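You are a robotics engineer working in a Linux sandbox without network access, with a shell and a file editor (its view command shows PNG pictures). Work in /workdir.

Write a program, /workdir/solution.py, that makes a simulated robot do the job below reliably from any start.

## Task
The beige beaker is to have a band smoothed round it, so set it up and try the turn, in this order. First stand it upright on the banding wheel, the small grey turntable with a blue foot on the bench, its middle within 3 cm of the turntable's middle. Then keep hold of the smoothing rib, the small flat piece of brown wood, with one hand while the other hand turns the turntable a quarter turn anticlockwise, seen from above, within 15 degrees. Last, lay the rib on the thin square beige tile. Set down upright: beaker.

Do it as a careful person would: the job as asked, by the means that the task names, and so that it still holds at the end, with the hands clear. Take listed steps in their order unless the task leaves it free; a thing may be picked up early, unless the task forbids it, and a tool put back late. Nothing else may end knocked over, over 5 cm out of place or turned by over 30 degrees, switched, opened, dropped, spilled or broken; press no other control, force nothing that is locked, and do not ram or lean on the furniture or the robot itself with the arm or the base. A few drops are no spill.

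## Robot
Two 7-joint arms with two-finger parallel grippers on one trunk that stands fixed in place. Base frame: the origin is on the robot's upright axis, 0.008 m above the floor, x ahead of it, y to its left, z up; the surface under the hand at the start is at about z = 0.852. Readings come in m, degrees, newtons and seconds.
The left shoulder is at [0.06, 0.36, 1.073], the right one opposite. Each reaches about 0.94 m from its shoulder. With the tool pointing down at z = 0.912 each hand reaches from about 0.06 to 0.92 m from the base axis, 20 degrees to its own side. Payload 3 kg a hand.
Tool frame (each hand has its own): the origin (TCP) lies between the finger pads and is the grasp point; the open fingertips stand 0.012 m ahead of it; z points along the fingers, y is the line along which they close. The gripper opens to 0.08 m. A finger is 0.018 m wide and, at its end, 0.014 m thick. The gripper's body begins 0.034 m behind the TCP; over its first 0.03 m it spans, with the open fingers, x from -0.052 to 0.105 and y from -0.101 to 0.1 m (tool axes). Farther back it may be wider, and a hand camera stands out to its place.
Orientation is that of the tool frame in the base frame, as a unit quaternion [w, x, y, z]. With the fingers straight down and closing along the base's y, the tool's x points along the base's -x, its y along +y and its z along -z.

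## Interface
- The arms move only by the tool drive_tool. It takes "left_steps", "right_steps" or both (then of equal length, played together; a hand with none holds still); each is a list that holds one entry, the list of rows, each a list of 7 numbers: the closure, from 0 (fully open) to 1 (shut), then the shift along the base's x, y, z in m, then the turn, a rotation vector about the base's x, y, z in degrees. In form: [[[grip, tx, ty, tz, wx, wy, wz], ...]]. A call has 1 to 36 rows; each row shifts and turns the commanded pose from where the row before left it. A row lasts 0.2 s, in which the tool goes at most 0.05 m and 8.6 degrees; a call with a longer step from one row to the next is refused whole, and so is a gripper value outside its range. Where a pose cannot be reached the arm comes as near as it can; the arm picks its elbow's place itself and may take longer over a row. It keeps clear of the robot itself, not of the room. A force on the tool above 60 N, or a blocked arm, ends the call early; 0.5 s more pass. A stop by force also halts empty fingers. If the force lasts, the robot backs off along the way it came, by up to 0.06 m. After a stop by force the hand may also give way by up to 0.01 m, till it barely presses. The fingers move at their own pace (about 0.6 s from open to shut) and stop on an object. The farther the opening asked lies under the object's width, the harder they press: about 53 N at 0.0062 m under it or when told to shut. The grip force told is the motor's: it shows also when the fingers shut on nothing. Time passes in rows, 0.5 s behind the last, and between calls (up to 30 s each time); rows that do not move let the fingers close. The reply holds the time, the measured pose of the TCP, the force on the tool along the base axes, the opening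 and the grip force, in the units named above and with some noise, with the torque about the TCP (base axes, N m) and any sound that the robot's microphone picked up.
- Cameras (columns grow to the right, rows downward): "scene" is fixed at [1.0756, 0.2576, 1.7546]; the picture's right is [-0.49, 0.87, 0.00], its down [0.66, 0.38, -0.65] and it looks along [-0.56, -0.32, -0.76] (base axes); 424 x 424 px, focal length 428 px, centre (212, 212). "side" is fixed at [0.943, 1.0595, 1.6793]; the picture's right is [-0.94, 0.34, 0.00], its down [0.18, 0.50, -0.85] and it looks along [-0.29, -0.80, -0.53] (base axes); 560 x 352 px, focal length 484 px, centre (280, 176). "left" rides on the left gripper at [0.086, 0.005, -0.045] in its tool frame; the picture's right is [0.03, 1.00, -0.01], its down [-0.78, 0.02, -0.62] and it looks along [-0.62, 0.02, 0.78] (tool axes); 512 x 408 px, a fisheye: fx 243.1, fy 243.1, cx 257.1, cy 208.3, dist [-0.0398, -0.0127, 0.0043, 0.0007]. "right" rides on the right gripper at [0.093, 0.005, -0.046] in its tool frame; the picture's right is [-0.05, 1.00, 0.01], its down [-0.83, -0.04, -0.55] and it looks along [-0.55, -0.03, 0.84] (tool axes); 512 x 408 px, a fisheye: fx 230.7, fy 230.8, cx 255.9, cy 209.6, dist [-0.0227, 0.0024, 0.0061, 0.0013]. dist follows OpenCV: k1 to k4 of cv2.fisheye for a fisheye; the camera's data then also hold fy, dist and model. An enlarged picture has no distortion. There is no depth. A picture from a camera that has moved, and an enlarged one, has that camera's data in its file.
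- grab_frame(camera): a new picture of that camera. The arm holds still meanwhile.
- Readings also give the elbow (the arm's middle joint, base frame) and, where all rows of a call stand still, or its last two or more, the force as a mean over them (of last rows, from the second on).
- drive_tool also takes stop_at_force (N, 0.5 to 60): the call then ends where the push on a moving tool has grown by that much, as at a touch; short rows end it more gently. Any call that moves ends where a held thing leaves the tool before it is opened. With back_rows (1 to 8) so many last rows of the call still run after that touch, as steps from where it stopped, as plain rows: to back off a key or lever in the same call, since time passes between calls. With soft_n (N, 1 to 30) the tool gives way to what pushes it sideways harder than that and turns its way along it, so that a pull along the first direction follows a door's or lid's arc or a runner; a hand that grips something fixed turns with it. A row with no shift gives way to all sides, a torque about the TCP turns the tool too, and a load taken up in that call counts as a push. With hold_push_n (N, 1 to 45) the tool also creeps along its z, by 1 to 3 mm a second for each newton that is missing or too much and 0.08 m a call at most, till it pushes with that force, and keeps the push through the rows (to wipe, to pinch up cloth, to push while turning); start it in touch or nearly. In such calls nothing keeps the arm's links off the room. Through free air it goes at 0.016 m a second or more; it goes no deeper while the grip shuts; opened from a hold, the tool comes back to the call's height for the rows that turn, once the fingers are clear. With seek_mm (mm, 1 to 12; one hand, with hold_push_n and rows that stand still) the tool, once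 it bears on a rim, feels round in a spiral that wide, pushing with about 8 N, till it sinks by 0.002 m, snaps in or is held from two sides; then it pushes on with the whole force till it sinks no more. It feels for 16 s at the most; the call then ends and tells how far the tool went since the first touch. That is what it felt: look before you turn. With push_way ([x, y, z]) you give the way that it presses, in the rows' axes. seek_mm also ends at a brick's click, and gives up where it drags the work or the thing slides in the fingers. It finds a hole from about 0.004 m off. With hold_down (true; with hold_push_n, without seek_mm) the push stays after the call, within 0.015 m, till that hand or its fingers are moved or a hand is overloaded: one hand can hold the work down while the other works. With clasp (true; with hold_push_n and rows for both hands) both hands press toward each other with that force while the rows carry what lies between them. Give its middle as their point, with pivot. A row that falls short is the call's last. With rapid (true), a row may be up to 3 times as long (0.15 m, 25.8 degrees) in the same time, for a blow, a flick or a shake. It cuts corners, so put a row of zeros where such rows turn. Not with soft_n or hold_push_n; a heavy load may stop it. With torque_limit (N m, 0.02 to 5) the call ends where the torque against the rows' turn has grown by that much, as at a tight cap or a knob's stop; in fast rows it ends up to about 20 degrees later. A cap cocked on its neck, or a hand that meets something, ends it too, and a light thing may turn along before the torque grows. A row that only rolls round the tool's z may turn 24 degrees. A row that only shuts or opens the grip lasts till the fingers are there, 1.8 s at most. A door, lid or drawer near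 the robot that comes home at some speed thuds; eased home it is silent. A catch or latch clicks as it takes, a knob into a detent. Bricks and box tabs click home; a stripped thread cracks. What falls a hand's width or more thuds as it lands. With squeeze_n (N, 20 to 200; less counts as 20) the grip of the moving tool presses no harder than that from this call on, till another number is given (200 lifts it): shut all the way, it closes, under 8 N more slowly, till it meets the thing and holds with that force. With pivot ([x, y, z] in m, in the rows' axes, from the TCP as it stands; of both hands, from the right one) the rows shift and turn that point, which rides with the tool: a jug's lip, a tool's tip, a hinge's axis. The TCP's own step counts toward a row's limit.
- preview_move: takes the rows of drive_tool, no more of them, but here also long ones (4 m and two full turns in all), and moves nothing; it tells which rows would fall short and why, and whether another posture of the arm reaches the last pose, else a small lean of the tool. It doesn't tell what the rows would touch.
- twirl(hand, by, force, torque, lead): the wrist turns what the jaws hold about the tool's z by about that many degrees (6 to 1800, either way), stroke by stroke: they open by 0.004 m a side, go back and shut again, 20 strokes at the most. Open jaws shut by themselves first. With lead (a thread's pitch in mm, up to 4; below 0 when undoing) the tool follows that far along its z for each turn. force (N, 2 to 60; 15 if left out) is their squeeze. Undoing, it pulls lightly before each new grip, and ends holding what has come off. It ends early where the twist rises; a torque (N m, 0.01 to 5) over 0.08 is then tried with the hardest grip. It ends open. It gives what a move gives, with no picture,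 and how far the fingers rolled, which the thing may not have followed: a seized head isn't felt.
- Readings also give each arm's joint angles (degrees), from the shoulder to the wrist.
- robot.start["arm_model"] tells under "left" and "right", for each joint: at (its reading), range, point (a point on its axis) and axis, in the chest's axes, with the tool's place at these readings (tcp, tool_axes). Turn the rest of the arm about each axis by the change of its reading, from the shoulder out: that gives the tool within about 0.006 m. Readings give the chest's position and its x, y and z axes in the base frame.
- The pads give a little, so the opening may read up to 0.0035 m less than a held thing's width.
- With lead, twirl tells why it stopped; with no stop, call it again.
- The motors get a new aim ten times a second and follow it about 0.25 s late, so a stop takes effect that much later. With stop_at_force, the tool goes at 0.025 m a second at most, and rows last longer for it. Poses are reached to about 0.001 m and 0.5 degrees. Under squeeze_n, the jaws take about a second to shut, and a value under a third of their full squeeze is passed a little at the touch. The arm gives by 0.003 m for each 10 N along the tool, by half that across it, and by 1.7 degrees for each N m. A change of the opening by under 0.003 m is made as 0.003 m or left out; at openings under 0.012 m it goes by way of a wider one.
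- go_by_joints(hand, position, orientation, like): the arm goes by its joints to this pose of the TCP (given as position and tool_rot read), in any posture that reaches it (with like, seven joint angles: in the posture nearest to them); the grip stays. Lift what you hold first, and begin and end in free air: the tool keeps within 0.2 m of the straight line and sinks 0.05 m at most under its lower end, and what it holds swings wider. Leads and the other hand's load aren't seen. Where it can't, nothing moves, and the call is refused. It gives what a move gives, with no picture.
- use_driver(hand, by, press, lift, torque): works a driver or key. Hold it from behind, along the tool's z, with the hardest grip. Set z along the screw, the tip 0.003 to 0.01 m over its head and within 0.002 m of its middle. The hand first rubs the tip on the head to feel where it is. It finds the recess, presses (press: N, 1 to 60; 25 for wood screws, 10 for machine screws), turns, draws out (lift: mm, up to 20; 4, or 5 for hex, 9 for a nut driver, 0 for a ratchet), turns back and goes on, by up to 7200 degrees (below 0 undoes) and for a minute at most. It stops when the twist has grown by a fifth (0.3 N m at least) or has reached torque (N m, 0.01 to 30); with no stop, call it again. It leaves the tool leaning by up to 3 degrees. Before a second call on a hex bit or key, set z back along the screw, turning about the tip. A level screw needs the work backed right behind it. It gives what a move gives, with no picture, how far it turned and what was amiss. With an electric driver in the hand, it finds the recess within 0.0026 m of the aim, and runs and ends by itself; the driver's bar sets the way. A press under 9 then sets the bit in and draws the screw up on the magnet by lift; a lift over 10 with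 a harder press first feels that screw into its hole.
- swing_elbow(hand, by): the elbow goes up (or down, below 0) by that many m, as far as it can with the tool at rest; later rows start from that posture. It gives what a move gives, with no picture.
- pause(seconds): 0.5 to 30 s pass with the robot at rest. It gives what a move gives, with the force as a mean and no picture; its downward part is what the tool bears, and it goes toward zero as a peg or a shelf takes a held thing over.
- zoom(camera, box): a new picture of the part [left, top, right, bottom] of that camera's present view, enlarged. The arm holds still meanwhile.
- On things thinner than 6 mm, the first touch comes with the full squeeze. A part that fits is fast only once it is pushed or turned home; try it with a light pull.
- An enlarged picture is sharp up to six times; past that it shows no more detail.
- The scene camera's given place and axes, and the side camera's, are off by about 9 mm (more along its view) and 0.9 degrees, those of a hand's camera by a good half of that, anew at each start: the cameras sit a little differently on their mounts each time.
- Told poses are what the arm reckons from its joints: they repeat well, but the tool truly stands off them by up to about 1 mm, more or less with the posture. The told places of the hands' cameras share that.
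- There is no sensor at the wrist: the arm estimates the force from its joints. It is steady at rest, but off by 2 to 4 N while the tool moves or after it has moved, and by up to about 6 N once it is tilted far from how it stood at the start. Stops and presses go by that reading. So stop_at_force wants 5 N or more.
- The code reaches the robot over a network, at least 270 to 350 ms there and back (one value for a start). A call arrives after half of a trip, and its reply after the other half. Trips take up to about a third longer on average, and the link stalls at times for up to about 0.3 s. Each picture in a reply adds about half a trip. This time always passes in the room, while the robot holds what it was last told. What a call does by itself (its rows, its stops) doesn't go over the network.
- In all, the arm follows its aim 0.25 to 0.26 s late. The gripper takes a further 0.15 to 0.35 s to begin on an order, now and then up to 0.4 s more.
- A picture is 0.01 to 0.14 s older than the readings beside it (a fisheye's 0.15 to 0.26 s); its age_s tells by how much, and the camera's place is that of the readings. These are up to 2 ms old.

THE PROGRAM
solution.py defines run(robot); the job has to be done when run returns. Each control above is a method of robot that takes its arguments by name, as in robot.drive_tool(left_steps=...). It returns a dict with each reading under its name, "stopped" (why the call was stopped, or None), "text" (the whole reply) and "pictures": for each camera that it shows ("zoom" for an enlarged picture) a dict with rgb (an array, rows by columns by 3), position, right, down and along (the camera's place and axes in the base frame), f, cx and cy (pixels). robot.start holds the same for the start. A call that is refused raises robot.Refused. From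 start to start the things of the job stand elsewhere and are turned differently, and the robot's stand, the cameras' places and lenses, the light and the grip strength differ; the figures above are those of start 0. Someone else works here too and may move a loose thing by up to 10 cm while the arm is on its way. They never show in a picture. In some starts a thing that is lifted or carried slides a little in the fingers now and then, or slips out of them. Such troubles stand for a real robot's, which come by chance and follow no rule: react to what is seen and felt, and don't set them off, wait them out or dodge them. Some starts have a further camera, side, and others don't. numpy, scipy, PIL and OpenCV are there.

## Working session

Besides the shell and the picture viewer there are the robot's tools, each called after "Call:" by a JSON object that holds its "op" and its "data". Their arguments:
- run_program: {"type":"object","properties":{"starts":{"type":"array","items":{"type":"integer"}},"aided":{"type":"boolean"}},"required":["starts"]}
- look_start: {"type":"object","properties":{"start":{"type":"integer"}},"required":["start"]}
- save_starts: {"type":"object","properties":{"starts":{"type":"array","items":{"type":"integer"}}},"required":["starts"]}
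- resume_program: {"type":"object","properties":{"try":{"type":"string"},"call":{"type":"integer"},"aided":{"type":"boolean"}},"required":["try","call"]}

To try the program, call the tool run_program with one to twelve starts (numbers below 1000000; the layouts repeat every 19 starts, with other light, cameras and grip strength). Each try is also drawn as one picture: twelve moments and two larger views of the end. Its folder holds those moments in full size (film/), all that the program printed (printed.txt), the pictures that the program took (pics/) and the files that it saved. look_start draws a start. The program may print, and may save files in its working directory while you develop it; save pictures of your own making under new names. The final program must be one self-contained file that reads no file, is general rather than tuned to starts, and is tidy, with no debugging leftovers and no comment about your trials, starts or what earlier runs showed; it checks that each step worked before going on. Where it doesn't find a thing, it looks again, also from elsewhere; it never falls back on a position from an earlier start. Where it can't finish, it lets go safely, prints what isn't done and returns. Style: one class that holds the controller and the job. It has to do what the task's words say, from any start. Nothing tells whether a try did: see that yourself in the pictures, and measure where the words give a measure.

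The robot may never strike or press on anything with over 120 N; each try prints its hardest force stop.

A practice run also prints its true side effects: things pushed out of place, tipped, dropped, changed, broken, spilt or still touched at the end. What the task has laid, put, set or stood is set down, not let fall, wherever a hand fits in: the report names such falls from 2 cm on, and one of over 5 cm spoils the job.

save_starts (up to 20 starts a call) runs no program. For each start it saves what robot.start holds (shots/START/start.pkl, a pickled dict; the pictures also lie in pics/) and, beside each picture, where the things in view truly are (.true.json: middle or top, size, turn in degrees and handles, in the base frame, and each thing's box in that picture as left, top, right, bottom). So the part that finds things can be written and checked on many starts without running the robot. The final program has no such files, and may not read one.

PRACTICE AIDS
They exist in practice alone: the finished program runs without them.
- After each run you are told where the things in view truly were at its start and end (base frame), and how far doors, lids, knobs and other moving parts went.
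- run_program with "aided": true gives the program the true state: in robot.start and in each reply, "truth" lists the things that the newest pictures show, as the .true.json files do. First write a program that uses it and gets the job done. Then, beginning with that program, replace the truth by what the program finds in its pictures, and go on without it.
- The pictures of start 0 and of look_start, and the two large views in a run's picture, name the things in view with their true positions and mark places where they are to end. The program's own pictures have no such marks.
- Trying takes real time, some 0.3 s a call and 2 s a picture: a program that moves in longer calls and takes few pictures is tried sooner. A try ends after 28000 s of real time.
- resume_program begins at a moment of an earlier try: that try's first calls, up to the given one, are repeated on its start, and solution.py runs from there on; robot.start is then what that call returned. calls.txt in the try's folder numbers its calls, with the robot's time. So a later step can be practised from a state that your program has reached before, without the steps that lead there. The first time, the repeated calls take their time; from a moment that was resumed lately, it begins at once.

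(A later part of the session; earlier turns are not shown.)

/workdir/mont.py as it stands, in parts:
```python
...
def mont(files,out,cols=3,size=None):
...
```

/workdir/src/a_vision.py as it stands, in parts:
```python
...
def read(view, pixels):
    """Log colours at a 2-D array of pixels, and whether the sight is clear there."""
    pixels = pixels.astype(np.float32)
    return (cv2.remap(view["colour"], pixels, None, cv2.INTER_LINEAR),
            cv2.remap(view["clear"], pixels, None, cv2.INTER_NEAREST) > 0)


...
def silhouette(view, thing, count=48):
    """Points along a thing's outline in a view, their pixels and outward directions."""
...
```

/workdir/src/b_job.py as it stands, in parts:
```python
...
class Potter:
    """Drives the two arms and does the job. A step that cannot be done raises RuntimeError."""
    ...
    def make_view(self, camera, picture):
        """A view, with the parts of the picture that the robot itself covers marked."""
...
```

```bash
cd /workdir && wc -l src/* && sed -n 1,420p src/b_job.py
```

```text
  466 src/a_vision.py
  746 src/b_job.py
   52 src/c_dev.py
 1264 total


# ---------------------------------------------------------------- the robot's shape

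SIDE = {"left": 1, "right": -1}
OTHER = {"left": "right", "right": "left"}
FULL_OPENING = 0.08
FINGERTIP = 0.012
SQUEEZE = 60
HAND_BODY = np.vstack([
    block((-0.022, -0.102, -0.1), (0.022, 0.102, -0.034)),
    block((-0.052, -0.02, -0.08), (0.108, 0.02, -0.036)),
    lathe((0.055, -0.1), (0.09, -0.13), (0.09, -0.16), (0.065, -0.2), (0.065, -0.25))[::2],
])


def plan(pose, back, cost=0.0, **details):
    """A pose to work at, the shift from it to where the hand waits first, and a cost."""
    return dict(pose=np.array(pose, float), back=back, cost=cost, **details)


def rim_grasps(beaker):
    """Pinches of an upright beaker's wall from above."""
    radius = half_size(beaker)[0] - 0.0037
    middle = np.r_[beaker["at"][:2], top_of(beaker) - 0.019]
    return [plan([*(middle + side * radius * heading(yaw + 90)), yaw, 0, -side * BEAKER_TAPER],
                 0.062 * UP, opening=0.038, width=(0.002, 0.014))
            for yaw in range(-240, 241, 15) for side in (1, -1)]


def mouth_grasps(beaker):
    """Pinches of a fallen beaker's wall, reaching into its mouth at a slant."""
    radius, _, half_height = half_size(beaker)
    axis = beaker["axes"][:, 2]
    yaw = bearing(axis)
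    grasps = []
    for side, laps in itertools.product((1, -1), (-360, 0, 360)):
        at = (beaker["at"] + (half_height - 0.013) * axis
              + side * (radius - 0.0035) * heading(yaw + 90))
        slant = turned(yaw, lean_of(beaker), -side * BEAKER_TAPER) @ turned(0, -25)
        angles = Rotation.from_matrix(slant).as_euler("ZYX", degrees=True) + [laps, 0, 0]
        grasps.append(plan([*at, *angles], 0.045 * axis + 0.008 * UP,
                           opening=0.032, width=(0.002, 0.016)))
    return grasps


def belly_grasps(beaker):
    """Grips across a fallen beaker's narrow end from above."""
    axis = beaker["axes"][:, 2]
    at = beaker["at"] - 0.55 * half_size(beaker)[2] * axis + 0.004 * UP
    return [plan([*at, bearing(axis) + turn, 0, 0], 0.065 * UP, cost=turn % 360 / 90,
                 opening=FULL_OPENING, width=(0.05, 0.078))
            for turn in range(-360, 361, 180)]


def edge_grasps(rib):
    """Grips across the rib's width, with the fingertips down on what it lies on."""
    width = 2 * half_size(rib)[1]
    yaw = bearing(rib["axes"][:, 0])
    middle = np.r_[rib["at"][:2], foot_of(rib) + FINGERTIP]
    return [plan([*(middle + along * heading(yaw)), yaw + turn, 0, 0], 0.055 * UP,
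                 cost=50 * abs(along) - 40 * room, opening=min(width + room, FULL_OPENING),
                 width=(width - 0.012, width + 0.008), on_floor=True)
            for turn in range(-360, 361, 180) for along in (0, -0.015, 0.015)
            for room in (0.022, 0.011)]


# ---------------------------------------------------------------- controller and job

class Potter:
    """Drives the two arms and does the job. A step that cannot be done raises RuntimeError."""

    def __init__(self, robot):
        self.robot = robot
        self.readings = robot.start
        self.fixed_cameras = [name for name in robot.start["pictures"] if name not in SIDE]
        self.shoulder = {hand: np.add(robot.start["chest position"], arm["point"][0])
                         for hand, arm in robot.start["arm_model"].items()}
        self.aim = {hand: self.measured(hand) for hand in SIDE}
        self.opening = dict.fromkeys(SIDE, FULL_OPENING)
        self.load = {}
        self.mounting = {}
        self.things = {}
        self.bench = NOMINAL_BENCH
        self.bench_top = self.clutter = self.first_pattern = None

    # -- moving

    def measured(self, hand):
        w, x, y, z = self.readings[hand + "_tool_rot"]
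        turn = Rotation.from_matrix(Rotation.from_quat([x, y, z, w]).as_matrix() @ FINGERS_DOWN)
        pose = np.r_[self.readings[hand + "_position"], turn.as_euler("ZYX", degrees=True)]
        twist = SIDE[hand] * self.readings[hand + "_joint angles"][6]
        pose[3] = wrap(pose[3], bearing(pose[:3] - self.shoulder[hand]) + twist)
        return pose

    def rows(self, hand, poses):
        closure = 1 - self.opening[hand] / FULL_OPENING
        rows = []
        for a, b in zip([self.aim[hand], *poses], poses):
            turn = Rotation.from_matrix(tool_axes(b) @ tool_axes(a).T).as_rotvec(degrees=True)
            rows.append(np.r_[closure, b[:3] - a[:3], turn].tolist())
        return [rows]

    def follow(self, paths, **options):
        """Drive hands through poses, one a row. Tells whether they got to the end."""
        length = max(map(len, paths.values()))
        paths = {hand: path + path[-1:] * (length - len(path)) for hand, path in paths.items()}
        for first in range(0, length, 36):
            parts = {hand: path[first:first + 36] for hand, path in paths.items()}
            steps = {hand + "_steps": self.rows(hand, part) for hand, part in parts.items()}
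            self.readings = self.robot.drive_tool(**steps, **options)
            complete = not self.readings["stopped"] and "out of reach" not in self.readings["text"]
            for hand, part in parts.items():
                now = self.measured(hand)
                astray = np.abs(now - part[-1]) > [0.002, 0.002, 0.006 * complete, 1.2, 1.2, 1.2]
                self.aim[hand] = np.where(astray, now, part[-1])
            if not self.track_loads() or not complete:
                return False
        return True

    def track_loads(self):
        """Move held things along with the hands. Tells whether all are still held."""
        lost = [hand for hand, load in self.load.items()
                if self.readings[hand + "_opening"] < load["least_opening"]]
        for hand in lost:
            print(f"The {self.load.pop(hand)['kind']} has left the {hand} hand.")
        for hand, load in self.load.items():
            self.things[load["kind"]] = self.load_at(hand, self.measured(hand))
        return not lost

    def load_at(self, hand, pose):
        load, axes = self.load[hand], tool_axes(pose)
        return make_thing(load["kind"], pose[:3] + axes @ load["at"], axes @ load["axes"],
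                          load["size"])

    def note_load(self, hand, thing, least_opening):
        """Remember how a thing sits in the fingers, in the tool's axes."""
        pose = self.measured(hand)
        axes = tool_axes(pose)
        self.things[thing["kind"]] = thing
        self.load[hand] = dict(thing, at=(thing["at"] - pose[:3]) @ axes,
                               axes=axes.T @ thing["axes"], least_opening=least_opening)

    def between(self, hand, a, b, shares):
        """Poses on the way from a to b, which swings round the shoulder."""
        shoulder = self.shoulder[hand]
        first, last = (np.r_[apart(p, shoulder), bearing(p[:3] - shoulder), p[2:]] for p in (a, b))
        polar = first + np.outer(shares, last - first)
        return [np.r_[(shoulder + p[0] * heading(p[1]))[:2], p[2:]] for p in polar]

    def eased(self, hand, waypoints, step):
        """Poses, one a row, that start and stop gently at each waypoint."""
        poses = []
        for a, b in zip([self.aim[hand], *waypoints], waypoints):
            trace = np.diff(self.between(hand, a, b, np.linspace(0, 1, 9)), axis=0) * 8
            needed = max(np.linalg.norm(trace[:, :3], axis=1).max() / step,
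                         np.abs(trace[0, 3:]).sum() / 8)
            speeds = np.zeros(0)
            while speeds.sum() < needed - 1e-6:
                ramp = np.arange(1, len(speeds) + 2) / 3
                speeds = np.minimum(np.minimum(ramp, ramp[::-1]), 1)
            poses += self.between(hand, a, b, speeds.cumsum() / max(speeds.sum(), 1e-6))
        return poses or [waypoints[-1]]

    def move(self, hand, *waypoints):
        step = 0.03 if hand in self.load else 0.045
        return self.follow({hand: self.eased(hand, waypoints, step)})

    def rise(self, hand, by):
        return self.move(hand, shifted(self.aim[hand], by * UP))

    def travel(self, hand, goal):
        return self.move(hand, *self.route(hand, goal))

    def feel(self, hand, goal, slack):
        """Creep towards a pose till a touch. Tells whether it ended within slack of it."""
        held = hand in self.load
        for force in (6, 7, 9):
            start = self.aim[hand]
            count = int(np.linalg.norm(goal[:3] - start[:3]) / 0.004) + 1
            self.follow({hand: self.between(hand, start, goal, np.arange(1, count + 1) / count)},
                        stop_at_force=force)
            if held and hand not in self.load:
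                return False
            if np.linalg.norm(goal[:3] - self.aim[hand][:3]) < slack:
                return True
        return False

    def set_fingers(self, hand, opening):
        self.opening[hand] = opening
        self.follow({hand: [self.aim[hand]] * 3}, squeeze_n=SQUEEZE)
        return self.readings[hand + "_opening"]

    def park(self, hand):
        """Take an empty hand up and out to its own side."""
        rest = np.array([0.38, SIDE[hand] * 0.6, self.bench + 0.33, SIDE[hand] * 20, 0, 0])
        if hand not in self.load and np.linalg.norm(rest[:3] - self.aim[hand][:3]) > 0.03:
            self.travel(hand, rest)

    # -- planning

    def hand_points(self, hand, pose, opening):
        """Points of the hand's body, and points of its fingers and load."""
        axes = tool_axes(pose)
        finger = block((-0.009, opening / 2, -0.03), (0.009, opening / 2 + 0.016, FINGERTIP))
        tips = pose[:3] + np.vstack([finger, finger * [1, -1, 1]]) @ axes.T
        if hand in self.load:
            tips = np.vstack([tips, corners(self.load_at(hand, pose))])
        return pose[:3] + HAND_BODY @ axes.T, tips

    def clearance(self, points, ignore=None):
        """The least gap between these points and the tall things on the bench."""
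        gap = 1.0
        held = [load["kind"] for load in self.load.values()]
        for kind in ("wheel", "beaker", "bottle"):
            if kind in self.things and kind not in (ignore, *held):
                middle, outline = self.things[kind]["at"], corners(self.things[kind])
                gap = min(gap, np.maximum(apart(points, middle) - apart(outline, middle).max(),
                                          points[:, 2] - outline[:, 2].max()).min())
        return gap

    def route(self, hand, goal):
        """Waypoints up, across and down, high enough to clear what stands on the bench."""
        start = self.aim[hand]
        for level in max(start[2], goal[2]) + np.arange(0, 0.27, 0.015):
            ends = [np.r_[pose[:2], level, pose[3:]] for pose in (start, goal)]
            points = np.vstack([part for pose in self.between(hand, *ends, np.linspace(0, 1, 24))
                                for part in self.hand_points(hand, pose, self.opening[hand])])
            if self.clearance(points) > 0.014 and points[:, 2].min() > self.bench + 0.038:
                break
        return [*ends, goal]

    def strain(self, hand, pose):
        """How awkward a pose is for the arm; infinite where it is out of reach."""
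        shoulder = self.shoulder[hand]
        outward = bearing(pose[:3] - shoulder)
        tilt = turned(*pose[3:]) @ turned(-pose[3])
        wrist = pose[:3] + tilt @ (0.207 * UP - 0.088 * heading(outward))
        span = np.linalg.norm(wrist - shoulder)
        twist = SIDE[hand] * (pose[3] - outward)
        if not (0.215 < span < 0.71 and -200 < twist < 125 and wrist[2] > self.bench + 0.11):
            return np.inf
        return 40 * max(0, span - 0.66, 0.27 - span) + (twist / 100) ** 2

    def price(self, hand, option, ignore=None):
        """A plan's cost with its strain and its nearness to other things added."""
        pose = option["pose"]
        strain = max(self.strain(hand, pose), self.strain(hand, shifted(pose, option["back"])))
        if strain == np.inf:
            return strain
        body, tips = self.hand_points(hand, pose, option["opening"])
        gap = self.clearance(np.vstack([body, body + option["back"], tips + 0.035 * UP]), ignore)
        if gap < 0.004:
            return np.inf
        points = np.vstack([body, tips])
        cells = (points[points[:, 2] < self.bench + 0.03, :2] - AREA[0]) / CELL
        cells = np.clip(cells.round().astype(int), 0, np.array(self.clutter.shape) - 1)
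        crowded = self.clutter[cells[:, 0], cells[:, 1]].any()
        return option["cost"] + strain + 150 * max(0, 0.03 - gap) + 2 * crowded

    def choose(self, hand, options, ignore=None):
        """The best plan that the arm can reach, with the other hand out of its way; or None."""
        prices = np.array([self.price(hand, option, ignore) for option in options])
        for index in prices.argsort()[:min(10, np.isfinite(prices).sum())]:
            self.park(OTHER[hand])
            option = options[index]
            way = [*self.route(hand, shifted(option["pose"], option["back"])), option["pose"]]
            poses = [pose for a, b in zip([self.aim[hand], *way], way)
                     for pose in self.between(hand, a, b, [0.25, 0.5, 0.75, 1])]
            preview = self.robot.preview_move(**{hand + "_steps": self.rows(hand, poses)})
            if "fall short" not in preview["text"]:
                return option
        return None

    @staticmethod
    def nearest(options, chosen):
        """Of plans made anew, the one that stands for an earlier choice."""
        def difference(option):
            return (np.linalg.norm((option["pose"] - chosen["pose"]) * [500, 500, 0, 1, 1, 1])
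                    + abs(option["cost"] - chosen["cost"]))
        return min(options, key=difference)

    def free_spots(self):
        """Bare places on the bench that both hands reach well, each with a cost."""
        plane = grid(*AREA, CELL, self.bench)
        bare = (cv2.erode(self.bench_top.astype(np.uint8), np.ones((21, 21)), borderValue=0) > 0)
        bare &= ~self.clutter
        held = [load["kind"] for load in self.load.values()]
        for kind, thing in self.things.items():
            if kind not in held:
                bare &= apart(plane, thing["at"]) > apart(corners(thing), thing["at"]).max()
        room = cv2.distanceTransform(bare.astype(np.uint8), cv2.DIST_L2, 5) * CELL
        for shoulder in self.shoulder.values():
            room[np.abs(apart(plane, shoulder) - 0.54) > 0.17] = 0
        spots = []
        while len(spots) < 6 and room.max() > 0.06:
            spot = plane[np.unravel_index(room.argmax(), room.shape)]
            spots.append((spot, -30 * min(room.max(), 0.11)))
            room[apart(plane, spot) < 0.06] = 0
        return spots

    # -- looking

    def make_view(self, camera, picture):
        """A view, with the parts of the picture that the robot itself covers marked."""
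        view = dict(picture, camera=camera)
        remount(view, self.mounting.get(camera, np.zeros(6)))
        rgb = np.asarray(picture["rgb"], np.float32)
        view["colour"] = np.log(cv2.GaussianBlur(rgb, (0, 0), 0.7) + 8)
        height, width = rgb.shape[:2]
        pixels = np.stack(np.meshgrid(np.arange(1.5, width, 4), np.arange(1.5, height, 4)), -1)
        sight = rays(view, pixels)
        covered = np.zeros(pixels.shape[:2], bool)
        if view.get("model") == "fisheye":
            covered |= apart(pixels, (width / 2, height / 2)) > 0.475 * width
        for hand in SIDE:
            pose = self.measured(hand)
            axes, half = tool_axes(pose), self.readings[hand + "_opening"] / 2
            eye, local = (view["eye"] - pose[:3]) @ axes, sight @ axes + 1e-9
            for box in ([(-0.032, -0.11, -0.11), (0.028, 0.11, -0.027)],
                        [(-0.015, half - 0.005, -0.04), (0.015, half + 0.03, 0.017)],
                        [(-0.015, 0.005 - half, -0.04), (0.015, -half - 0.03, 0.017)]):
                a, b = ((corner - eye) / local for corner in box)
                covered |= np.maximum(np.minimum(a, b).max(-1), 0) < np.maximum(a, b).min(-1)
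            if hand != camera:
                arm = [pose[:3] - 0.14 * axes[:, 2], pose[:3] - 0.24 * axes[:, 2],
                       self.readings[hand + "_elbow"], self.shoulder[hand]]
                for ball in np.linspace(arm[:-1], arm[1:], 8).reshape(-1, 3) - view["eye"]:
                    covered |= sight @ ball > np.sqrt(max(ball @ ball - 0.075 ** 2, 0))
        view["clear"] = cv2.resize((~covered).astype(np.uint8), (width, height),
                                   interpolation=cv2.INTER_NEAREST)
        return view

    def look(self, *cameras):
        return [self.make_view(name, self.robot.grab_frame(camera=name)["pictures"][name])
                for name in cameras]

    def lookouts(self, hand):
        """Poses high over the bench from which a hand's camera sees it from several sides."""
        spots = {"left": ((0.45, 0.24, 0, 25), (0.54, 0.3, 40, 25), (0.6, 0.32, -60, 5)),
                 "right": ((0.45, -0.16, 0, 25), (0.58, -0.12, -40, 25), (0.66, -0.2, 60, 5))}
        return [np.array([x, y, self.bench + 0.34, yaw, pitch, 0])
                for x, y, yaw, pitch in spots[hand]]

    def unhidden(self, kind, views):
        """The views with what taller or held things may hide of this kind masked out."""
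        order = ["beaker", "bottle", "wheel", "rib", "tile"]
        screens = [self.things[name] for name in order[:order.index(kind)] if name in self.things]
        if kind == "rib" and self.rests_on("rib", "wheel"):
            screens = [thing for thing in screens if thing["kind"] != "wheel"]
        return [screened(view, screens) for view in views]

    def rests_on(self, kind, support):
        if kind not in self.things or support not in self.things:
            return False
        thing, under = self.things[kind], self.things[support]
        return (abs(foot_of(thing) - top_of(under)) < 0.007
                and apart(thing["at"], under["at"]) < apart(corners(under), under["at"]).max())

    def floors(self, kind):
        """The levels a thing may rest on: height, region of the AREA grid and tints there."""
        plane = grid(*AREA, CELL, self.bench)
        floors = [(self.bench + WHEEL_HEIGHT * (kind == "wheel"), self.bench_top, TINTS[kind])]
        if kind in ("beaker", "rib") and "tile" in self.things:
            tile = self.things["tile"]
            floors.append((top_of(tile), beyond_edge(tile, plane) < 0.005,
                           TINTS.get(kind + " on tile", TINTS[kind])))
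        if kind in ("beaker", "rib") and "wheel" in self.things:
            wheel = self.things["wheel"]
            floors.append((top_of(wheel), apart(plane, wheel["at"]) < half_size(wheel)[0],
                           TINTS[kind]))
        return floors

    def search(self, kind, views):
        """The best match for a kind of thing anywhere on the bench."""
        size = self.things[kind]["size"] if kind in self.things else np.ones(3)
        best = make_thing(kind, np.zeros(3), size=size)
        half_height = half_size(best)[2]
        shift = (0.05, 0.05, 0.004 * (kind == "wheel"))
        for floor, region, tints in self.floors(kind):
            allowed = grid(*AREA, CELL, floor)[region]
            for at, yaw in likely_spots(views, kind, tints[0], floor + half_height, region):
                found = max((fit(views, way, tints, shift)
                             for way in resting_ways(kind, at, yaw, size)), key=score_of)
                if found["score"] > max(0.3, best["score"] - 0.3):
                    found = refit(views, found, tints, shift=shift,
                                  stretch=(0, 0) if kind in self.things else (0.04, 0.02))
                if found["score"] > best["score"] and apart(allowed, found["at"]).min() < CELL:
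                    best = found
        return best

    def confirm(self, kind, views):
        """Tells whether a thing is still about where it was, and notes its exact place."""
        tints = TINTS["rib on tile" if kind == "rib" and self.rests_on(kind, "tile") else kind]
        found = refit(self.unhidden(kind, views), self.things[kind], tints)
        if found["score"] < 0.7 or apart(found["at"], self.things[kind]["at"]) > 0.03:
            return False
        self.things[kind] = found
        return True

    def find(self, kind, hand, views=()):
        """Search for a thing with all cameras, and then from other places."""
        views = [*(views or self.look(hand)), *self.look(*self.fixed_cameras)]
        scouts = [scout for scout in (hand, OTHER[hand]) if scout not in self.load]
        posts = [(scout, pose) for scout in scouts for pose in self.lookouts(scout)]
        needed = 0.7
        while True:
            found = max((self.search(kind, some) for some in (self.unhidden(kind, views), views)),
                        key=score_of)
            if found["score"] > needed:
                self.things[kind] = found
                return
            if not posts:
                raise RuntimeError(f"the {kind} cannot be found")
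            scout, pose = posts.pop(0)
            self.make_way(OTHER[scout])
            self.travel(scout, pose)
            views = [view for view in views if view["camera"] in SIDE][-2:]
            views += self.look(scout, *self.fixed_cameras)
```

```bash
cd /workdir && sed -n '421,$p' src/b_job.py; cat src/c_dev.py; cat build.sh
```

```text
            needed = max(needed - 0.07, 0.5)

    def stays(self, kind, hand, views=None):
        """Look at a thing again, finding it if need be. Tells whether all is as it was."""
        before, aim = self.things[kind], self.aim[hand]
        views = views or self.look(hand)
        if not self.confirm(kind, views):
            self.find(kind, hand, views)
        after = self.things[kind]
        return (np.linalg.norm(after["at"] - before["at"]) < 0.012
                and after["axes"][:, 2] @ before["axes"][:, 2] > 0.95
                and np.allclose(self.aim[hand], aim))

    def check_load(self, hand, views):
        """See how the held thing sits in the fingers now. Tells whether it was seen there."""
        load = self.load[hand]
        thing = self.things[load["kind"]]
        choices = [tints for name, tints in TINTS.items() if name.startswith(load["kind"])]
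        unmoved = max(fit(views, thing, tints, shift=(0.001,) * 3, turn=(1,) * 3,
                          reaches=(0.006,) * 2)["score"] for tints in choices)
        slid = max((fit(views, thing, tints, shift=(0.012, 0.012, 0.006), turn=(8,) * 3)
                    for tints in choices), key=score_of)
        if slid["score"] > max(0.6, unmoved + 0.12):
            self.note_load(hand, slid, load["least_opening"])
        return max(unmoved, slid["score"]) > 0.45

    def survey(self):
        """Look over the bench, true up the cameras on it and find the things."""
        views = [self.make_view(*item) for item in self.robot.start["pictures"].items()]
        result = None
        for offset in (np.zeros(3), np.array([-0.04, 0.03, 0.0])):
            for poses in zip(*map(self.lookouts, SIDE)):
                self.follow({hand: self.eased(hand, self.route(hand, shifted(pose, offset)), 0.045)
                             for hand, pose in zip(SIDE, poses)})
                views += self.look(*SIDE)
            result = calibrate(views)
            if result:
                self.bench, self.mounting = result
                self.bench_top, self.clutter = map_bench(views, self.bench)
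                for kind in ("wheel", "tile", "beaker", "rib", "bottle"):
                    found = self.search(kind, self.unhidden(kind, views))
                    if found["score"] > (0.35 if kind == "bottle" else 0.55):
                        self.things[kind] = found
            missing = {"wheel", "tile", "beaker", "rib"} - set(self.things)
            if not missing:
                break
        if not self.mounting:
            raise RuntimeError("the bench cannot be made out")
        for kind in sorted(missing, reverse=True):
            self.find(kind, "right")
        plane = grid(*AREA, CELL, self.bench)
        for thing in self.things.values():
            radius = apart(corners(thing), thing["at"]).max()
            self.clutter &= apart(plane, thing["at"]) > max(radius + 0.005, 0.06)
        self.first_pattern = wheel_pattern(self.unhidden("wheel", views), self.things["wheel"])

    # -- taking and putting

    def grasp(self, hand, kind, grasps_of):
        """One try at gripping a thing. None if this hand has no way to, else whether it holds."""
        grasp = self.choose(hand, grasps_of(self.things[kind]), ignore=kind)
        if not grasp:
            return None
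        self.opening[hand] = grasp["opening"]
        if not (self.travel(hand, shifted(grasp["pose"], grasp["back"]))
                and self.stays(kind, hand)):
            return False
        grasp = self.nearest(grasps_of(self.things[kind]), grasp)
        waiting = shifted(grasp["pose"], grasp["back"])
        self.move(hand, waiting)
        if grasp.get("on_floor"):
            arrived = (self.feel(hand, shifted(grasp["pose"], -0.014 * UP), 0.0185)
                       and self.rise(hand, 0.001))
        else:
            arrived = self.feel(hand, grasp["pose"], 0.006)
        if arrived:
            least, most = grasp["width"]
            if least < self.set_fingers(hand, 0) < most:
                self.note_load(hand, self.things[kind], 0.7 * least)
                if self.check_load(hand, self.look(hand)):
                    return True
                del self.load[hand]
            self.set_fingers(hand, grasp["opening"])
        self.move(hand, waiting)
        self.stays(kind, hand)
        return False

    def try_hands(self, kind, hands, grasps_of):
        """One try at lifting a thing with the first hand that has a way to; None if none has."""
        for hand in hands:
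            gripped = self.grasp(hand, kind, grasps_of)
            if gripped:
                self.rise(hand, 0.04)
                self.recover(hand, kind)
            if gripped is not None:
                return hand
        return None

    def holder(self, kind):
        return next((hand for hand, load in self.load.items() if load["kind"] == kind), None)

    def recover(self, hand, kind):
        """If a hand has lost its load, draw it back and see where the thing went."""
        if hand not in self.load:
            self.rise(hand, max(0.02, self.bench + 0.22 - self.aim[hand][2]))
            self.find(kind, hand)

    def take(self, kind, hands):
        """Get a thing into one of these hands, the first for choice. Gives that hand."""
        for _ in range(8):
            if self.holder(kind):
                return self.holder(kind)
            if not lies(self.things[kind]):
                hand = self.try_hands(kind, hands, edge_grasps if kind == "rib" else rim_grasps)
            else:
                hand = self.try_hands(kind, hands, mouth_grasps) or self.swing_round(hands)
            if not hand:
                raise RuntimeError(f"no hand can get at the {kind}")
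        raise RuntimeError(f"the {kind} could not be picked up")

    def swing_round(self, hands):
        """Lay the fallen beaker where, and so that, the right hand can reach into its mouth."""
        hand = self.try_hands("beaker", hands, belly_grasps)
        if hand in self.load:
            options = self.placings(hand, self.free_spots(), upright=False)
            for option in options:
                option["cost"] += min(self.price("right", grasp) for grasp in
                                      mouth_grasps(self.load_at(hand, option["pose"])))
            placing = self.choose(hand, options)
            if not placing:
                raise RuntimeError("there is no room to stand the beaker up")
            if self.travel(hand, shifted(placing["pose"], placing["back"])):
                self.set_down(hand, placing)
            if hand in self.load:
                raise RuntimeError("the fallen beaker could not be laid down again")
            self.recover(hand, "beaker")
        return hand

    def placings(self, hand, spots, upright=True):
        """Plans that rest the held thing on one of these spots, turned any way."""
        load = self.load[hand]
        x, y, z = FINGERS_DOWN @ load["axes"][:, 2] if upright else UP
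        level = np.r_[0, 0, 0, 0, np.degrees([-np.arcsin(x), np.arctan2(y, z)])]
        thing = self.load_at(hand, level)
        foot = np.r_[thing["at"][:2], foot_of(thing)]
        opening = min(self.readings[hand + "_opening"] + 0.022, FULL_OPENING)
        return [plan([*(spot - turned(yaw) @ foot), yaw, *level[4:]], 0.03 * UP, cost,
                     opening=opening)
                for spot, cost in spots for yaw in range(-240, 241, 15)]

    def set_down(self, hand, placing):
        """Lower the load till it rests, let go and draw back. Tells whether that went well."""
        if not (self.move(hand, shifted(placing["pose"], placing["back"]))
                and self.feel(hand, shifted(placing["pose"], -0.014 * UP), 0.028)):
            return False
        del self.load[hand]
        self.set_fingers(hand, placing["opening"])
        self.rise(hand, 0.075)
        return True

    def put(self, hand, spots_of, support=None):
        """One try at setting the load down. False if this hand reaches none of the spots."""
        kind = self.load[hand]["kind"]
        placing = self.choose(hand, self.placings(hand, spots_of()))
        if not placing:
            return False
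        if self.travel(hand, shifted(placing["pose"], placing["back"])):
            views = self.look(hand)
            self.check_load(hand, views)
            if (not support or self.stays(support, hand, views)) and hand in self.load:
                if self.set_down(hand, self.nearest(self.placings(hand, spots_of()), placing)):
                    self.stays(kind, hand)
                    self.placed = kind
                    return True
        self.recover(hand, kind)
        return True

    def deliver(self, kind, hands, support, spots_of, is_there):
        """Bring a thing onto its support, by way of the bench if the hands have to change."""
        for _ in range(8):
            hand = self.take(kind, hands)
            self.placed = None
            if not self.put(hand, spots_of, support):
                self.hand_over(hand)
                hands = (OTHER[hand], hand)
            elif self.placed and is_there():
                return
        raise RuntimeError(f"the {kind} could not be set on the {support}")

    def hand_over(self, hand):
        if not self.put(hand, self.free_spots):
            raise RuntimeError("there is no free place on the bench to change hands")

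    def make_way(self, hand):
        """Take a hand, with whatever it holds, out of the other one's way."""
        if hand not in self.load:
            self.park(hand)
            return
        pose = self.aim[hand]
        edge = max(self.things["wheel"]["at"][1] + 0.42, 0.25) if hand == "left" else 0.25
        if SIDE[hand] * pose[1] < edge - 0.02:
            spot = np.r_[0.46, SIDE[hand] * edge, pose[2]]
            swing = bearing(spot - self.shoulder[hand]) - bearing(pose[:3] - self.shoulder[hand])
            self.travel(hand, np.r_[spot, pose[3] + swing, pose[4:]])

    # -- the wheel

    def wheel_angle(self):
        """Look at the wheel and the beaker. Gives how far the wheel is turned from the start."""
        self.make_way("left")
        for aside in (0, 25, -25, 0):
            middle = self.things["wheel"]["at"]
            yaw = bearing(middle - self.shoulder["right"]) + aside
            self.travel("right", np.r_[middle - 0.08 * heading(yaw) + 0.145 * UP, yaw, 0, 0])
            views = self.look("right")
            if all([self.stays(kind, "right", views) for kind in ("beaker", "wheel")]):
                pattern = wheel_pattern(self.unhidden("wheel", views), self.things["wheel"])
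                angle = turn_between(self.first_pattern, pattern)
                if angle is not None:
                    return angle
        raise RuntimeError("the wheel's turn cannot be read")

    def on_wheel(self, yaw, depth=0.0):
        """The right hand's pose with shut fingertips near the wheel's edge, leaning outward."""
        wheel = self.things["wheel"]
        spot = wheel["at"] - (half_size(wheel)[0] - 0.015) * heading(yaw)
        return np.r_[spot[:2], top_of(wheel) + FINGERTIP + 0.002 - depth, yaw, -19, 0]

    def stroke(self, angle):
        """Press the right fingertips on the wheel's top and lead it round by this angle."""
        facing = bearing(self.things["wheel"]["at"] - self.shoulder["right"])
        options = [plan(self.on_wheel(yaw), 0.03 * UP, opening=0,
                        cost=self.strain("right", self.on_wheel(yaw + angle)))
                   for yaw in facing - angle / 2 + np.arange(-30, 31, 10)]
        start = self.choose("right", options, ignore="wheel")
        if not start:
            raise RuntimeError("the right hand cannot get at the wheel")
        self.opening["right"] = 0
        if not (self.travel("right", shifted(start["pose"], start["back"]))
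                and self.stays("wheel", "right")):
            return
        yaw = start["pose"][3]
        if self.feel("right", self.on_wheel(yaw, 0.012), 0.02) and "left" in self.load:
            depth = self.on_wheel(yaw)[2] - self.aim["right"][2] + 0.0035
            shares = (1 - np.cos(np.linspace(0, np.pi, int(abs(angle) / 4) + 6))) / 2
            arc = [self.on_wheel(yaw + share * angle, depth) for share in (0, *shares, 1)]
            self.follow({"right": arc, "left": [self.aim["left"]]})
        self.follow({"right": self.eased("right", [shifted(self.aim["right"], 0.03 * UP)], 0.008)})

    # -- the job

    def beaker_stands(self, within):
        beaker = self.things["beaker"]
        return (self.rests_on("beaker", "wheel") and not lies(beaker)
                and apart(beaker["at"], self.things["wheel"]["at"]) < within)

    def rib_lies(self):
        return (self.rests_on("rib", "tile")
                and beyond_edge(self.things["tile"], self.things["rib"]["at"]) < -0.03)

    def stand_beaker(self):
        def middle():
            wheel = self.things["wheel"]
            return [(np.r_[wheel["at"][:2], top_of(wheel)], 0)]

        self.deliver("beaker", ("right", "left"), "wheel", middle,
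                     lambda: self.beaker_stands(0.014))

    def turn_wheel(self):
        """Make the whole quarter turn while the left hand has hold of the rib."""
        from_start = False
        for _ in range(12):
            if "left" not in self.load:
                from_start = False
                if self.take("rib", ("left", "right")) == "right":
                    self.hand_over("right")
                    continue
            angle = self.wheel_angle()
            from_start = from_start or abs(angle) < 6
            to_go = wrap(90 * from_start - angle)
            if "left" in self.load:
                if from_start and abs(to_go) < 6:
                    return
                self.stroke(np.clip(to_go, -100, 100))
            self.recover("left", "rib")
        raise RuntimeError("the wheel could not be turned")

    def lay_rib(self):
        def near_middle():
            tile = self.things["tile"]
            middle = np.r_[tile["at"][:2], top_of(tile)]
            return [(middle, 0)] + [(middle + off * heading(way), (off / 0.011) ** 2)
                                    for off in (0.009, 0.018) for way in range(0, 360, 45)]

        self.park("right")
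        self.deliver("rib", ("left", "right"), "tile", near_middle, self.rib_lies)

    def let_go(self):
        """Set down whatever is still held, and take both hands clear."""
        for hand in list(self.load):
            pose = self.aim[hand]
            drop = foot_of(self.load_at(hand, pose)) - self.bench
            self.feel(hand, shifted(pose, -(drop + 0.01) * UP), 0.02)
            self.load.pop(hand, None)
            self.set_fingers(hand, min(self.readings[hand + "_opening"] + 0.025, FULL_OPENING))
            self.rise(hand, 0.08)
        for hand in SIDE:
            self.park(hand)

    def work(self):
        steps = [("find the things", self.survey),
                 ("stand the beaker on the wheel", self.stand_beaker),
                 ("turn the wheel while holding the rib", self.turn_wheel),
                 ("lay the rib on the tile", self.lay_rib)]
        try:
            while steps:
                steps[0][1]()
                print(f"Done: {steps.pop(0)[0]}.")
        except (RuntimeError, self.robot.Refused) as trouble:
            print(f"Stopped, because {trouble}. Not done: {'; '.join(name for name, _ in steps)}.")
        finally:
            self.let_go()


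def run(robot):
    Potter(robot).work()


# ======== development wrapper (not part of the final program)
import pickle, time, traceback
_LOG = open('log.txt', 'w')
def _f(x):
    if isinstance(x, dict):
        if 'kind' in x: return f"<{x['kind']} {np.round(x['at'],3).tolist()} yaw{bearing(x['axes'][:,2 if lies(x) else 0]):.0f} lean{lean_of(x):.0f} s{x['size'][0]:.2f} sc{x['score']:.2f}>"
        if 'pose' in x: return 'plan' + _f(x['pose'])
        if 'rgb' in x: return x.get('camera', 'pic')
    if isinstance(x, np.ndarray): return '[' + ' '.join(f'{v:.3f}' if i < 3 else f'{v:.0f}' for i, v in enumerate(x)) + ']'
    if isinstance(x, (list, tuple)): return '(' + ','.join(map(_f, x[:5])) + ')' if len(x) < 6 else f'({len(x)})'
    if callable(x): return x.__name__
    if isinstance(x, float): return f'{x:.4f}'
    return str(x)
def log(*a): _LOG.write(' '.join(map(_f, a)) + '\n'); _LOG.flush()
_print = print
def print(*a):
    log('PRINT', *a)
    if not a[0].startswith('Done'): _print(*a)
class Dev(Potter):
    pics = []; depth = 0; stack = []
    def make_view(s, camera, picture):
        v = super().make_view(camera, picture)
        s.pics.append(dict(camera=camera, picture=picture, readings={k: x for k, x in s.readings.items() if k != 'pictures'}, things=dict(s.things), load=dict(s.load), stack=list(s.stack)))
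        return v
    def follow(s, paths, **o):
        r = super().follow(paths, **o)
        extra = [k + ':' + str(x)[:90] for k, x in s.readings.items() if k not in s.robot.start and 'allow' not in k and 'mean' not in k and 'as was asked' not in str(x)]
        if extra: log('  ' * s.depth, '!!', *extra, *[s.measured(h) for h in paths])
        return r
def _wrap(name, show):
    def w(s, *a, **k):
        s.depth += 1; s.stack.append(name); t = time.process_time()
        try: r = getattr(super(Dev, s), name)(*a, **k)
        finally: s.depth -= 1; s.stack.pop()
        log(f"{s.readings['t']:.0f}" + ' ' * s.depth, name, *[x for x in a if not isinstance(x, list)], '->', r, *show(s, *a))
        return r
    setattr(Dev, name, w)
_no = lambda s, *a: []
for _n in 'choose grasp put wheel_angle stroke set_fingers swing_round'.split(): _wrap(_n, _no)
_wrap('search', lambda s, *a: [f'p{len(s.pics)-1}'])
_wrap('confirm', lambda s, k, *a: [s.things[k], f'p{len(s.pics)-1}'])
_wrap('check_load', lambda s, h, *a: [s.things[s.load[h]['kind']], f'p{len(s.pics)-1}'])
_wrap('feel', lambda s, h, *a: [s.measured(h)])
_wrap('travel', lambda s, h, *a: [str(np.round(s.readings[h + '_joint angles']).astype(int))])
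Runner = Dev
def run(robot):
    j = Runner(robot)
    try: j.work()
    except Exception: log(traceback.format_exc()); raise
    finally: pickle.dump(dict(pics=j.pics, start={k: x for k, x in robot.start.items()}, state={k: getattr(j, k) for k in ('mounting', 'bench', 'bench_top', 'clutter', 'first_pattern', 'things')}), open('pics.pkl', 'wb'))
# usage: sh build.sh [extra dev files in src/]
cd /workdir; cat src/a_vision.py src/b_job.py > solution.py; for f in "$@"; do cat src/$f >> solution.py; done; python3 -m py_compile solution.py
```

```bash
cd /workdir && ls runs/005_start4 && cat runs/005_start4/log.txt | cut -c1-220
```

```text
calls.txt
film
film.png
log.txt
pics
pics.pkl
printed.txt
solution.py
11 search wheel -> <wheel [0.757, -0.138, 0.931] yaw-17 lean0 s1.00 sc0.90> p9
11 search tile -> <tile [0.72, 0.035, 0.876] yaw-9 lean0 s0.98 sc0.88> p9
11 search beaker -> <beaker [0.323, -0.029, 0.918] yaw-15 lean0 s1.02 sc0.74> p9
11 search rib -> <rib [0.554, -0.004, 0.874] yaw-158 lean0 s0.99 sc0.90> p9
11 search bottle -> <bottle [0.839, 0.419, 1.001] yaw-8 lean0 s0.98 sc0.57> p9
PRINT Done: find the things.
22   travel left [0.380 0.600 1.201 20 0 0] -> True [-18 -30 -15 128  -7  81 -10]
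22  choose right -> plan[0.349 -0.054 0.948 45 0 5]
26  travel right [0.349 -0.054 1.010 45 0 5] -> True [ 12 -20  33 147  20  53 -14]
26  confirm beaker -> False <beaker [0.323, -0.029, 0.918] yaw-15 lean0 s1.02 sc0.74> p10
26  search beaker -> <beaker [0.998, 0.581, 0.907] yaw17 lean85 s1.02 sc0.69> p12
26  search beaker -> <beaker [0.998, 0.581, 0.907] yaw17 lean85 s1.02 sc0.69> p12
35  travel right [0.450 -0.160 1.211 0 25 0] -> True [ -3  -7  24 103  11 107  21]
35  search beaker -> <beaker [0.998, 0.581, 0.907] yaw17 lean85 s1.02 sc0.69> p15
35  search beaker -> <beaker [0.998, 0.581, 0.907] yaw17 lean85 s1.02 sc0.69> p15
35 grasp right beaker rim_grasps -> False
35  choose right -> None
35 grasp right beaker mouth_grasps -> None
35  choose left -> None
35 grasp left beaker mouth_grasps -> None
35   choose right -> None
35  grasp right beaker belly_grasps -> None
35   choose left -> None
35  grasp left beaker belly_grasps -> None
35 swing_round (right,left) -> None
PRINT Stopped, because no hand can get at the beaker. Not done: stand the beaker on the wheel; turn the wheel while holding the rib; lay the rib on the tile.
42 travel right [0.380 -0.600 1.201 -20 0 0] -> True [-27 -29  -8 128  -4  81 -13]
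```

```bash
cd /workdir && cat mont.py && cat > dbg.py <<'EOF'
import pickle, sys, numpy as np, cv2, importlib.util
from mont import mont
def load_mod():
    src = open('src/a_vision.py').read() + open('src/b_job.py').read()
    import types
    m = types.ModuleType('sol'); exec(compile(src, 'sol', 'exec'), m.__dict__); return m
S = load_mod()
class FakeRobot:
    Refused = ValueError
def restore(run):
    d = pickle.load(open(f'runs/{run}/pics.pkl', 'rb'))
    r = FakeRobot(); r.start = d['start']
    j = S.Potter(r)
    for k, x in d['state'].items(): setattr(j, k, x)
    return j, d['pics']
def view(j, pics, i):
    p = pics[i]; j.readings = p['readings']; j.things = dict(p['things']); j.load = dict(p['load'])
    return j.make_view(p['camera'], p['picture'])
def draw(v, things, scale=2, mask=True):
    im = np.array(v['rgb']).copy()
    if mask: im[v['clear'] == 0] = (im[v['clear'] == 0] * [0.7, 0.7, 1.0]).astype(np.uint8)
    im = cv2.resize(im, None, fx=scale, fy=scale, interpolation=cv2.INTER_CUBIC)
    for t in things:
        if (t['at'] - v['eye']) @ v['axes'][:, 2] > 0.02:
            for p in S.silhouette(v, t)[1]:
                cv2.circle(im, tuple(((p + 0.5) * scale - 0.5).round().astype(int).tolist()), 1, (255, 0, 0), -1)
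    return im
if __name__ == '__main__':
    j, pics = restore(sys.argv[1])
    ims = []
    for i in map(int, sys.argv[2:]):
        v = view(j, pics, i)
        th = pics[i + 1]['things'] if i + 1 < len(pics) else pickle.load(open(f'runs/{sys.argv[1]}/pics.pkl', 'rb'))['state']['things']
        ims.append(draw(v, list(th.values())))
    mont(ims, '/tmp/m.png', min(len(ims), 3), 600)
EOF
python3 dbg.py 005_start4 10 11 12 13
```

```text
import sys
from PIL import Image
def mont(files,out,cols=3,size=None):
    ims=[Image.open(f).convert('RGB') if isinstance(f,str) else Image.fromarray(f).convert('RGB') for f in files]
    if size:
        ims=[im.resize((int(im.size[0]*size/max(im.size)),int(im.size[1]*size/max(im.size))),Image.LANCZOS) for im in ims]
    w=max(i.size[0] for i in ims);h=max(i.size[1] for i in ims)
    rows=(len(ims)+cols-1)//cols
    M=Image.new('RGB',(w*cols,h*rows))
    for i,im in enumerate(ims): M.paste(im,((i%cols)*w,(i//cols)*h))
    M.save(out)
if __name__=='__main__':
    mont(sys.argv[4:],sys.argv[1],int(sys.argv[2]),int(sys.argv[3]) or None)
```

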